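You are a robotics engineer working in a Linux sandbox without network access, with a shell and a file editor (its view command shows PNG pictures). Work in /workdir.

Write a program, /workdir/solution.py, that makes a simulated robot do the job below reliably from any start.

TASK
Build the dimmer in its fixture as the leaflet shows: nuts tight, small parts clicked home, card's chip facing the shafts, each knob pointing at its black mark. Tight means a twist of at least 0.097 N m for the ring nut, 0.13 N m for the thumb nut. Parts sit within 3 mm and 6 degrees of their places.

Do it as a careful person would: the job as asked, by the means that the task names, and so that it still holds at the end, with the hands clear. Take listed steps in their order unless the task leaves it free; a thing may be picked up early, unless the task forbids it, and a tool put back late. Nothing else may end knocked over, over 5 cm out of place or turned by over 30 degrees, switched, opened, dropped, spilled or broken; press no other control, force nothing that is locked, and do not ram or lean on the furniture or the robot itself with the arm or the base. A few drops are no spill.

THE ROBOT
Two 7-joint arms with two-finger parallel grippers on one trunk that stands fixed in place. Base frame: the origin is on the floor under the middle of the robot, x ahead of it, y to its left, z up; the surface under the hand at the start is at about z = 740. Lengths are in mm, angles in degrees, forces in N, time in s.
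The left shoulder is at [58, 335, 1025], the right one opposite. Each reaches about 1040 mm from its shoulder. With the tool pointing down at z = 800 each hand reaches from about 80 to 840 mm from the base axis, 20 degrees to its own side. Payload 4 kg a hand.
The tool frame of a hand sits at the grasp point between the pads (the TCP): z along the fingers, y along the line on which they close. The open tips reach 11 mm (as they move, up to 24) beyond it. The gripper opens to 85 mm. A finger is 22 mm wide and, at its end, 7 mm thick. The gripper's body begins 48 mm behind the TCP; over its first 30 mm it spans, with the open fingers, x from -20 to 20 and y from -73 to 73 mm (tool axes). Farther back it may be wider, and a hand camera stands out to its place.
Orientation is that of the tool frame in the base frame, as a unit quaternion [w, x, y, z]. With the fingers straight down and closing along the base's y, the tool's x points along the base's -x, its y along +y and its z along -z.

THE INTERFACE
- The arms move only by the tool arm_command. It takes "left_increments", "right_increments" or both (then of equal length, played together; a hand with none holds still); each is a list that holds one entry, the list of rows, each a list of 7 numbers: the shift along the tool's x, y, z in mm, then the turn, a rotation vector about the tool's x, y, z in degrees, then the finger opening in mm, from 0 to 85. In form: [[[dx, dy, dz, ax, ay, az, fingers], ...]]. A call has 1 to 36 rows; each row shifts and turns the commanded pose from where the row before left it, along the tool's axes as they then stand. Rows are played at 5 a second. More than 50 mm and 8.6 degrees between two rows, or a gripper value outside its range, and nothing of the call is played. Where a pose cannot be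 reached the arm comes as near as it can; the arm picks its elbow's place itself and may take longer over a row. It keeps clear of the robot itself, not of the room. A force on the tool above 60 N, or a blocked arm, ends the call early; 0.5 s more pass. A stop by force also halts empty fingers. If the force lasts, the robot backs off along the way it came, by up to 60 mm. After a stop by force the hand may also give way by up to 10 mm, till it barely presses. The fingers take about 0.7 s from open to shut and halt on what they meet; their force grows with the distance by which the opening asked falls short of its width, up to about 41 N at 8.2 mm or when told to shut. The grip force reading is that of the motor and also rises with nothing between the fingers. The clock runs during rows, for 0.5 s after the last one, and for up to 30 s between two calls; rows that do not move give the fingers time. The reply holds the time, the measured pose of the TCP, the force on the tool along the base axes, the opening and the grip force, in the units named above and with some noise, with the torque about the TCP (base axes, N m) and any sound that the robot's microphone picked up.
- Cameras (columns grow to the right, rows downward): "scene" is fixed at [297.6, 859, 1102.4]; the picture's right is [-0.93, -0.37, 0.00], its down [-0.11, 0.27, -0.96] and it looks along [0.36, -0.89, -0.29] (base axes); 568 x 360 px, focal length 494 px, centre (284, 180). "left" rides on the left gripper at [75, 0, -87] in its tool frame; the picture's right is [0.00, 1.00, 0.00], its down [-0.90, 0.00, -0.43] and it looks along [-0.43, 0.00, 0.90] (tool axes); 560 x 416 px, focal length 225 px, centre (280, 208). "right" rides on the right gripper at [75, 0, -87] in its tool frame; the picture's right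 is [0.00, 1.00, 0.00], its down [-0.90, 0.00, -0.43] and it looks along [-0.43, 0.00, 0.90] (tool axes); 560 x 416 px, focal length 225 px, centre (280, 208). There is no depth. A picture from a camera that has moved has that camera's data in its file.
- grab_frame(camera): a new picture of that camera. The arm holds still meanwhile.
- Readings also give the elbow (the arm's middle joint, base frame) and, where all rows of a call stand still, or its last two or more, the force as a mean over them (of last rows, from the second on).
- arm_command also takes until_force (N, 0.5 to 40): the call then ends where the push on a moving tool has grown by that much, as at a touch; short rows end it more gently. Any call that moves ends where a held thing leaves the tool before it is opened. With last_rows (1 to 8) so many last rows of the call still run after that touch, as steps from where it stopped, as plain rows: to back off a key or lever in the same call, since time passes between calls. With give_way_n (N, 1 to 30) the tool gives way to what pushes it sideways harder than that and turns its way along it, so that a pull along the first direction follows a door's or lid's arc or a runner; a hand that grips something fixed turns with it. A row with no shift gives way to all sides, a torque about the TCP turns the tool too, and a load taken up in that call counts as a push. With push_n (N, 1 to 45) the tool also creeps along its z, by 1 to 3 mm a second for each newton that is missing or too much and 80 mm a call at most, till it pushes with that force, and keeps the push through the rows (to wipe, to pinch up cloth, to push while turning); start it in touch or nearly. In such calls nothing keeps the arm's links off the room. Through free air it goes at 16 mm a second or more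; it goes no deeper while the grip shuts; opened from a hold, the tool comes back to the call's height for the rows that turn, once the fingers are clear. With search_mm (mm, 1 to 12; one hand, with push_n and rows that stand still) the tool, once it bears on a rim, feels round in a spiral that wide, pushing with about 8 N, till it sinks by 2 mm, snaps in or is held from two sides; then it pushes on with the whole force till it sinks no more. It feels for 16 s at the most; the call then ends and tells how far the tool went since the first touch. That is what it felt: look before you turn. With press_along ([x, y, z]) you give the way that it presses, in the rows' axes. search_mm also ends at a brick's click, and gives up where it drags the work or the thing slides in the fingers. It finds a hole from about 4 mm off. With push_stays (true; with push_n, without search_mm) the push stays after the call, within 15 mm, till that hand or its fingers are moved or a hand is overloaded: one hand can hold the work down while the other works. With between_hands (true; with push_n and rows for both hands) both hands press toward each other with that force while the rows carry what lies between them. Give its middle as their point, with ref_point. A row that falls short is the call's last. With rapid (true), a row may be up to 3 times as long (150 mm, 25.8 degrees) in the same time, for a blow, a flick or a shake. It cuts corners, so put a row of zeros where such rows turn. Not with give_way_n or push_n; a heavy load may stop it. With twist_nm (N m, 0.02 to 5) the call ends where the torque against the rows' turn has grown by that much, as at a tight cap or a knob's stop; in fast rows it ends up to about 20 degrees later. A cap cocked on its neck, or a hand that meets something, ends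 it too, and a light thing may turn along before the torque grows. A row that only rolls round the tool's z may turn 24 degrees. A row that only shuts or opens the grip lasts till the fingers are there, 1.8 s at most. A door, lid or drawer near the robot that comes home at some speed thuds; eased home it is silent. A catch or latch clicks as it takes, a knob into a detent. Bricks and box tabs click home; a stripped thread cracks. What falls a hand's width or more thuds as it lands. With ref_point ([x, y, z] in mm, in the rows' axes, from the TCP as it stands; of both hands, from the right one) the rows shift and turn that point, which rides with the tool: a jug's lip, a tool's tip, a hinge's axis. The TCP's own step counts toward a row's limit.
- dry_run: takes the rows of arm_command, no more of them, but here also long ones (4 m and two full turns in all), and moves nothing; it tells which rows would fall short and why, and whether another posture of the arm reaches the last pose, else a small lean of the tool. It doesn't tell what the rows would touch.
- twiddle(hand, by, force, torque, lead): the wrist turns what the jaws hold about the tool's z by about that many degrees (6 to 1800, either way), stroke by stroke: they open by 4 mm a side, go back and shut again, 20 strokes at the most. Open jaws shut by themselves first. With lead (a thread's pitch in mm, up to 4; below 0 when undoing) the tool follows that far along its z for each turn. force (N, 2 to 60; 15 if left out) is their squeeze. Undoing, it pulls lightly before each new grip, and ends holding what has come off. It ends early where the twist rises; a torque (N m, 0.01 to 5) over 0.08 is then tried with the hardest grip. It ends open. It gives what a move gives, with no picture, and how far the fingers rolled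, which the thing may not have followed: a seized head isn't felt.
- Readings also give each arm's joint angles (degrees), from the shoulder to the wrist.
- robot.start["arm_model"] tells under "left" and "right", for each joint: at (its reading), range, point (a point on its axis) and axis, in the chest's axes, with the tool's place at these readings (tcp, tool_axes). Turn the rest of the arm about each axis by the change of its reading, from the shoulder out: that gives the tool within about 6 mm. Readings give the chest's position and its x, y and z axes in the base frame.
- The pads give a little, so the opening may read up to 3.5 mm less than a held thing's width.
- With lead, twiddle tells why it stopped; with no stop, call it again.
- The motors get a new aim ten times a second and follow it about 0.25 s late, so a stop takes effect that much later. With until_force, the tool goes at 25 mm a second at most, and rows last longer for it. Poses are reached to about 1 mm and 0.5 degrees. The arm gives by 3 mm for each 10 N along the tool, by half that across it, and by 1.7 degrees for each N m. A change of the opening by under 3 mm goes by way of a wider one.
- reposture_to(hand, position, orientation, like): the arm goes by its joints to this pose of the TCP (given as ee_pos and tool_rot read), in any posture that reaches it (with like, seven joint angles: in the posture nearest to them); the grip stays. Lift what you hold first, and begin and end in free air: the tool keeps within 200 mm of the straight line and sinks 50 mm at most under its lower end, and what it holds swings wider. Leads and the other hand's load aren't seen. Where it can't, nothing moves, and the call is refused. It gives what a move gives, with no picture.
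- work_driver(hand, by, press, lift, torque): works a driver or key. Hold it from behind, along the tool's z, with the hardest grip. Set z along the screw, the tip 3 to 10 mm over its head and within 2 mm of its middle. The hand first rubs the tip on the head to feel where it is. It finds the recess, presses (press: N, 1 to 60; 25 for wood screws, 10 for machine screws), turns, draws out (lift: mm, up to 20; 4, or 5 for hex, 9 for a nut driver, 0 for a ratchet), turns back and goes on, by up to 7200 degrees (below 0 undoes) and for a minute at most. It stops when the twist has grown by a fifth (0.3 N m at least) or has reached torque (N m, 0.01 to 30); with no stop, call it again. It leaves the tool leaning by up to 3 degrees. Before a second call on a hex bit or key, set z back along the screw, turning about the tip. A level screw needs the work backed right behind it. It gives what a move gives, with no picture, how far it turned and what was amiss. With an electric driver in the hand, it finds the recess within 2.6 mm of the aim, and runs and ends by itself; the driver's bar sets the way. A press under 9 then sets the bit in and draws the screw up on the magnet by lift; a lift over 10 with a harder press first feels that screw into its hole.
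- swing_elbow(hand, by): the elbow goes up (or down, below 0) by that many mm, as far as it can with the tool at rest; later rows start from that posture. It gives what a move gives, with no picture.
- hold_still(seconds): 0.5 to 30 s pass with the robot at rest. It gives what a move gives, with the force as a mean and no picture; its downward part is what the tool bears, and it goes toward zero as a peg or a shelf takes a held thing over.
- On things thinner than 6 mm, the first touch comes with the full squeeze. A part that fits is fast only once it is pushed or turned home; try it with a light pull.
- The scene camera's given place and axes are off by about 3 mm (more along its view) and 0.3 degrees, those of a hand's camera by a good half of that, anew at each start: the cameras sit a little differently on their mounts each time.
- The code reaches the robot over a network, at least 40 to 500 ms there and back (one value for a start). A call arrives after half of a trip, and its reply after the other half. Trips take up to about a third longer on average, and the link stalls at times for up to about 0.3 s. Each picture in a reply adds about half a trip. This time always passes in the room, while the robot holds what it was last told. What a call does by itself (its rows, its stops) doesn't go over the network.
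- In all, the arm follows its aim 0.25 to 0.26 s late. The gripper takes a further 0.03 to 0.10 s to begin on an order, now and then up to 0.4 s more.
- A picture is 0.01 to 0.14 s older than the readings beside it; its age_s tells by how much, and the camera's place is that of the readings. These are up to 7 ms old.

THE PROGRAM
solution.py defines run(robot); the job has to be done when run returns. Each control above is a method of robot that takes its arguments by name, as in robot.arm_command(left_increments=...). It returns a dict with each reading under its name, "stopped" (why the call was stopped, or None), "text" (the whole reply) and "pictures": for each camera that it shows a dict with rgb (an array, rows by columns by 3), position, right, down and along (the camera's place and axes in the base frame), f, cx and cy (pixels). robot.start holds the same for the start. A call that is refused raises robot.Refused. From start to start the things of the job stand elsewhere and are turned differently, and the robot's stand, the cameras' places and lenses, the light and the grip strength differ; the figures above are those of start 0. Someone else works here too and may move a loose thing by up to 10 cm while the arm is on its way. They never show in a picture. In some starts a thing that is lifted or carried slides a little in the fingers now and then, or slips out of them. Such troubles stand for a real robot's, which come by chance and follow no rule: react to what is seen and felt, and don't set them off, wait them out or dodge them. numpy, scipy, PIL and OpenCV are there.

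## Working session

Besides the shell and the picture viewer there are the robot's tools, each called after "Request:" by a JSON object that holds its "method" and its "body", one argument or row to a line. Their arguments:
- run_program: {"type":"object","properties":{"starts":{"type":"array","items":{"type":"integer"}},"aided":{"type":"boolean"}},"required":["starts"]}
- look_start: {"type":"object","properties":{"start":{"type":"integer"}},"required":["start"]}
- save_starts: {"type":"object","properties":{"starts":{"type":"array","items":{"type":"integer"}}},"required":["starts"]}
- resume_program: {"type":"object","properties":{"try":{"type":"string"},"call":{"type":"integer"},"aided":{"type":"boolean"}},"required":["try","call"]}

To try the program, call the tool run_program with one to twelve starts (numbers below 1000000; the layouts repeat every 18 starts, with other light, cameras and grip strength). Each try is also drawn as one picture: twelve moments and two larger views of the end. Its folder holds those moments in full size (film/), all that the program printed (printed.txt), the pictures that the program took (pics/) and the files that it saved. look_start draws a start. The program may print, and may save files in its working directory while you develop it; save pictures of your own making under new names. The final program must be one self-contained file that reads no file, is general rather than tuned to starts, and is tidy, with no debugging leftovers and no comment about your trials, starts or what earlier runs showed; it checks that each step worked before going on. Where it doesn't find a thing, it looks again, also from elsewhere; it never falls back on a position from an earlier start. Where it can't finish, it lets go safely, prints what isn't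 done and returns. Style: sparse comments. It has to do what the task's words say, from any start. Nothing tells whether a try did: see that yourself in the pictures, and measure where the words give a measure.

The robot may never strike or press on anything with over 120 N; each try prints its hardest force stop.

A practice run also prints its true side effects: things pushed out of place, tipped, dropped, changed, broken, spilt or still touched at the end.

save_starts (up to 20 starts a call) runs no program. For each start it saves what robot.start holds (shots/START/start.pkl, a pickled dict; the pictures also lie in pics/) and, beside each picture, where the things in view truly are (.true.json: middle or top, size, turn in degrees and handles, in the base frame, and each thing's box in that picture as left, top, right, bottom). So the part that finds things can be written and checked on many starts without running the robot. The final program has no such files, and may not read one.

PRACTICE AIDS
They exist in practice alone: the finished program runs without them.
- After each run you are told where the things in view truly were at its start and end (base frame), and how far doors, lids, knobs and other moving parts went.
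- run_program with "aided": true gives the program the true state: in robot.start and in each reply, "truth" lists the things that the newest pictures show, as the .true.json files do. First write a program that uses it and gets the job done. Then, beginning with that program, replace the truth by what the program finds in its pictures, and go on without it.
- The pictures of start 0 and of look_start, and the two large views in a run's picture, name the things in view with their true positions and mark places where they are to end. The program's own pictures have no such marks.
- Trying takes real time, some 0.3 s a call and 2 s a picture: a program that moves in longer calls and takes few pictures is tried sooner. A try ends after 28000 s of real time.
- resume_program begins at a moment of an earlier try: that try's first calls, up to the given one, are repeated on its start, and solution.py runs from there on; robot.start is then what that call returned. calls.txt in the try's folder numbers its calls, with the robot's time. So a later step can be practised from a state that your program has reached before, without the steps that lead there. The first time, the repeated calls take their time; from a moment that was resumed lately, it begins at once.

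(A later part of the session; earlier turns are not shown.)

View /workdir/v/end50.png

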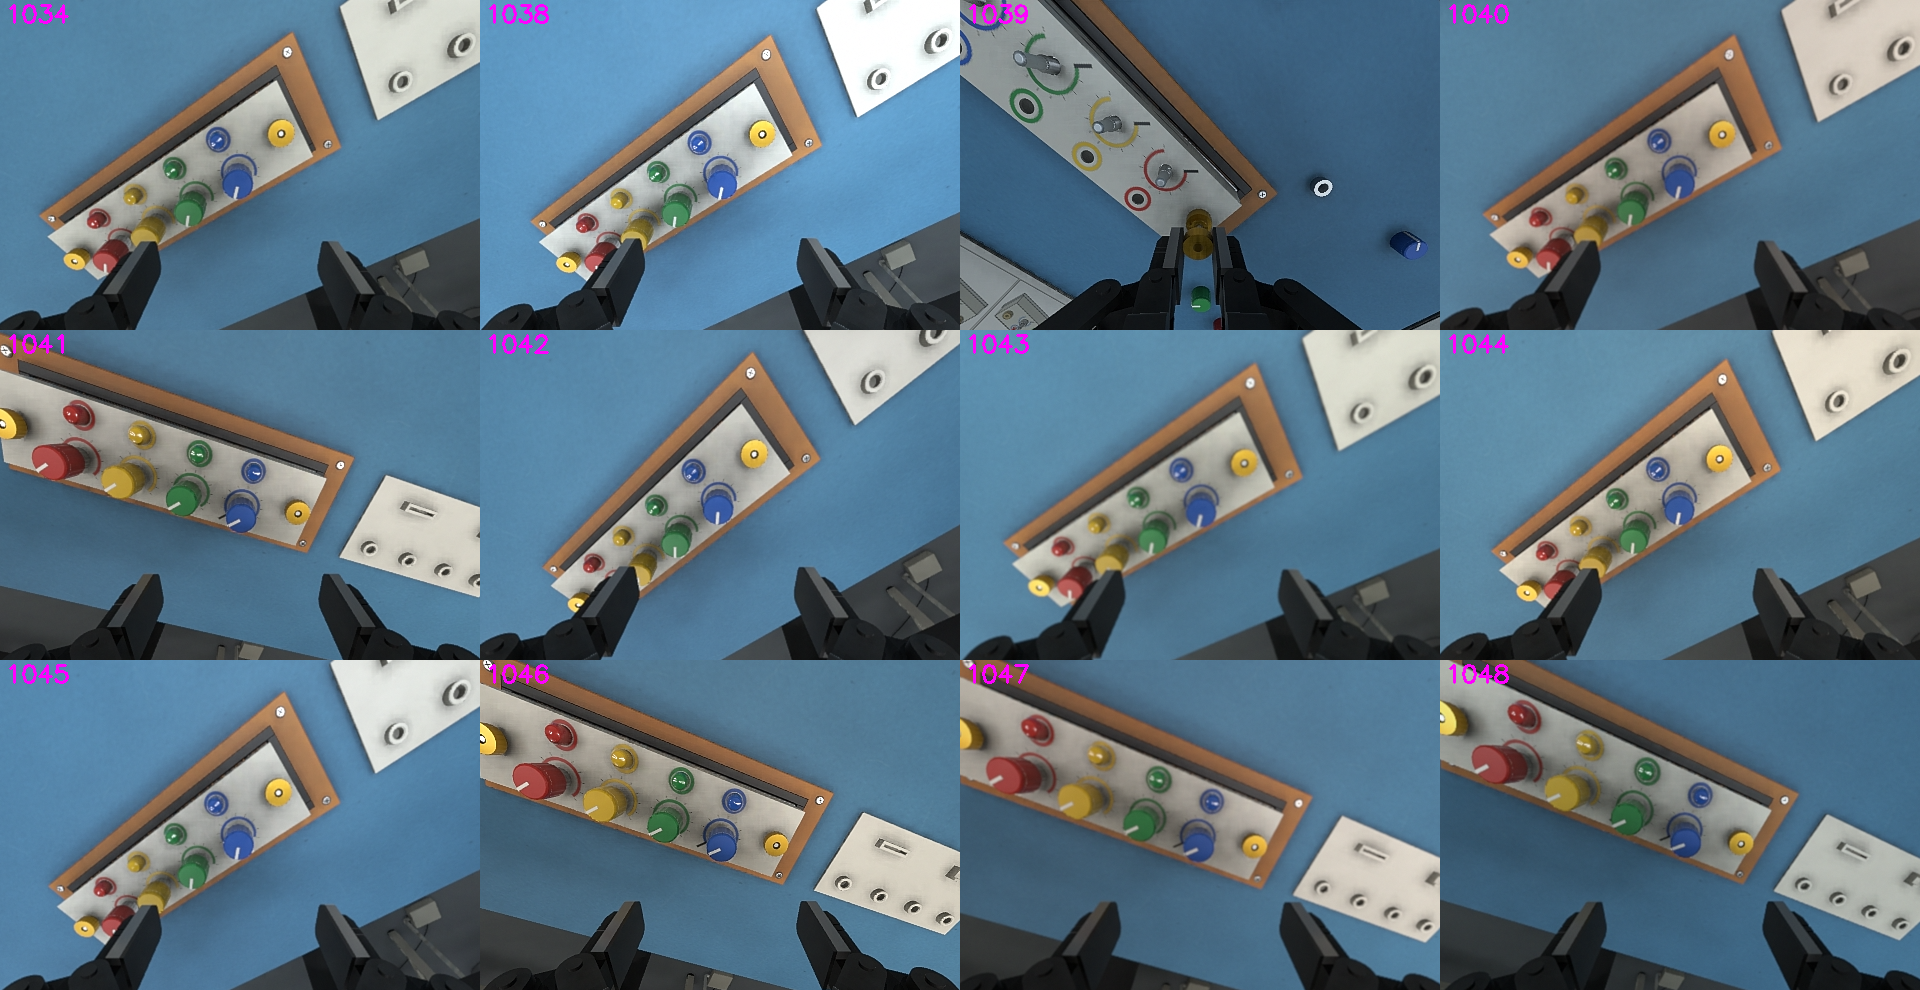

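View /workdir/runs/050_start1039/film.png

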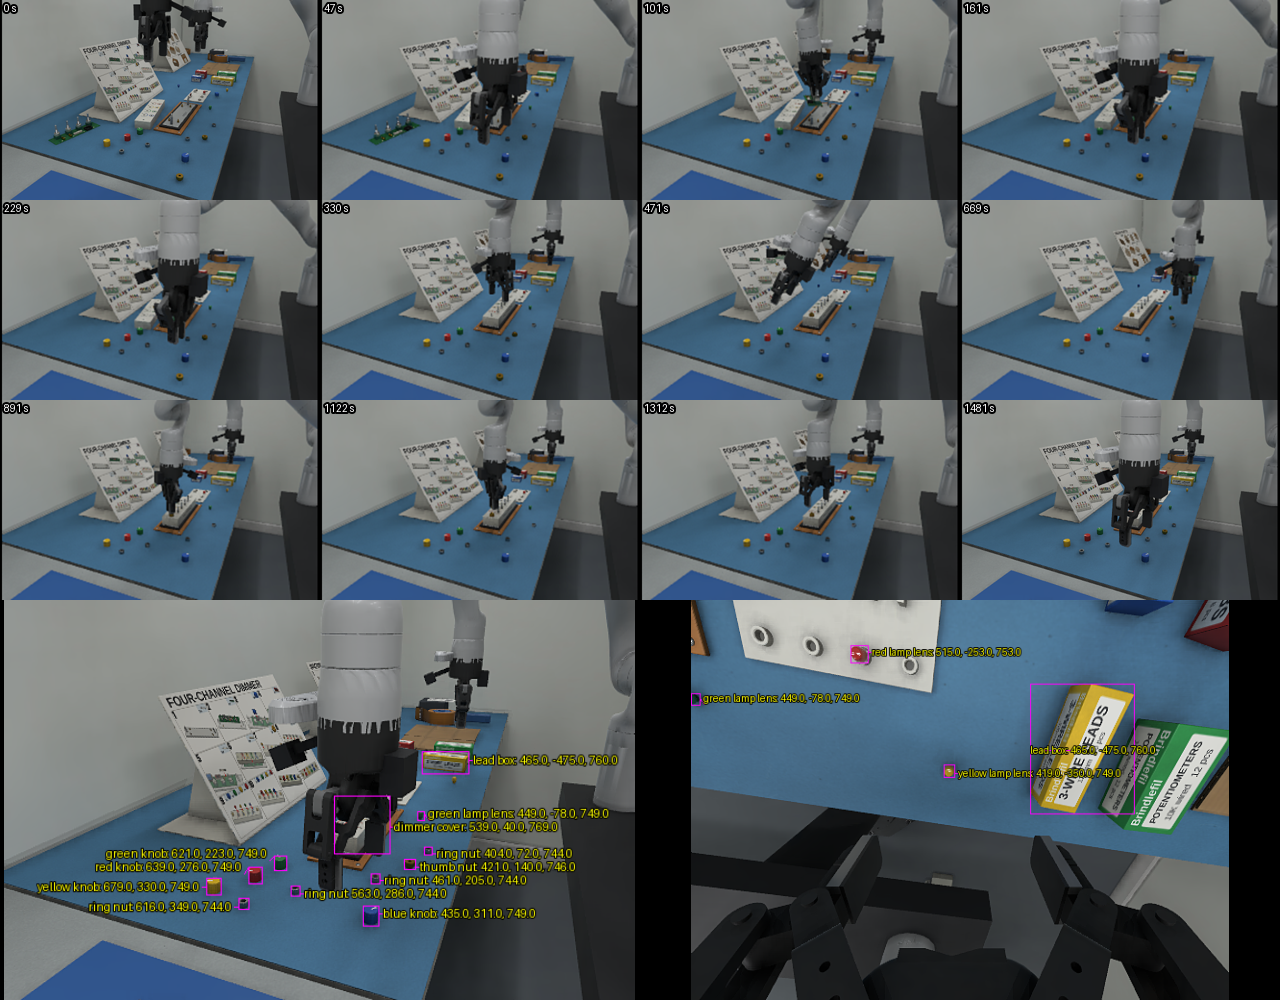

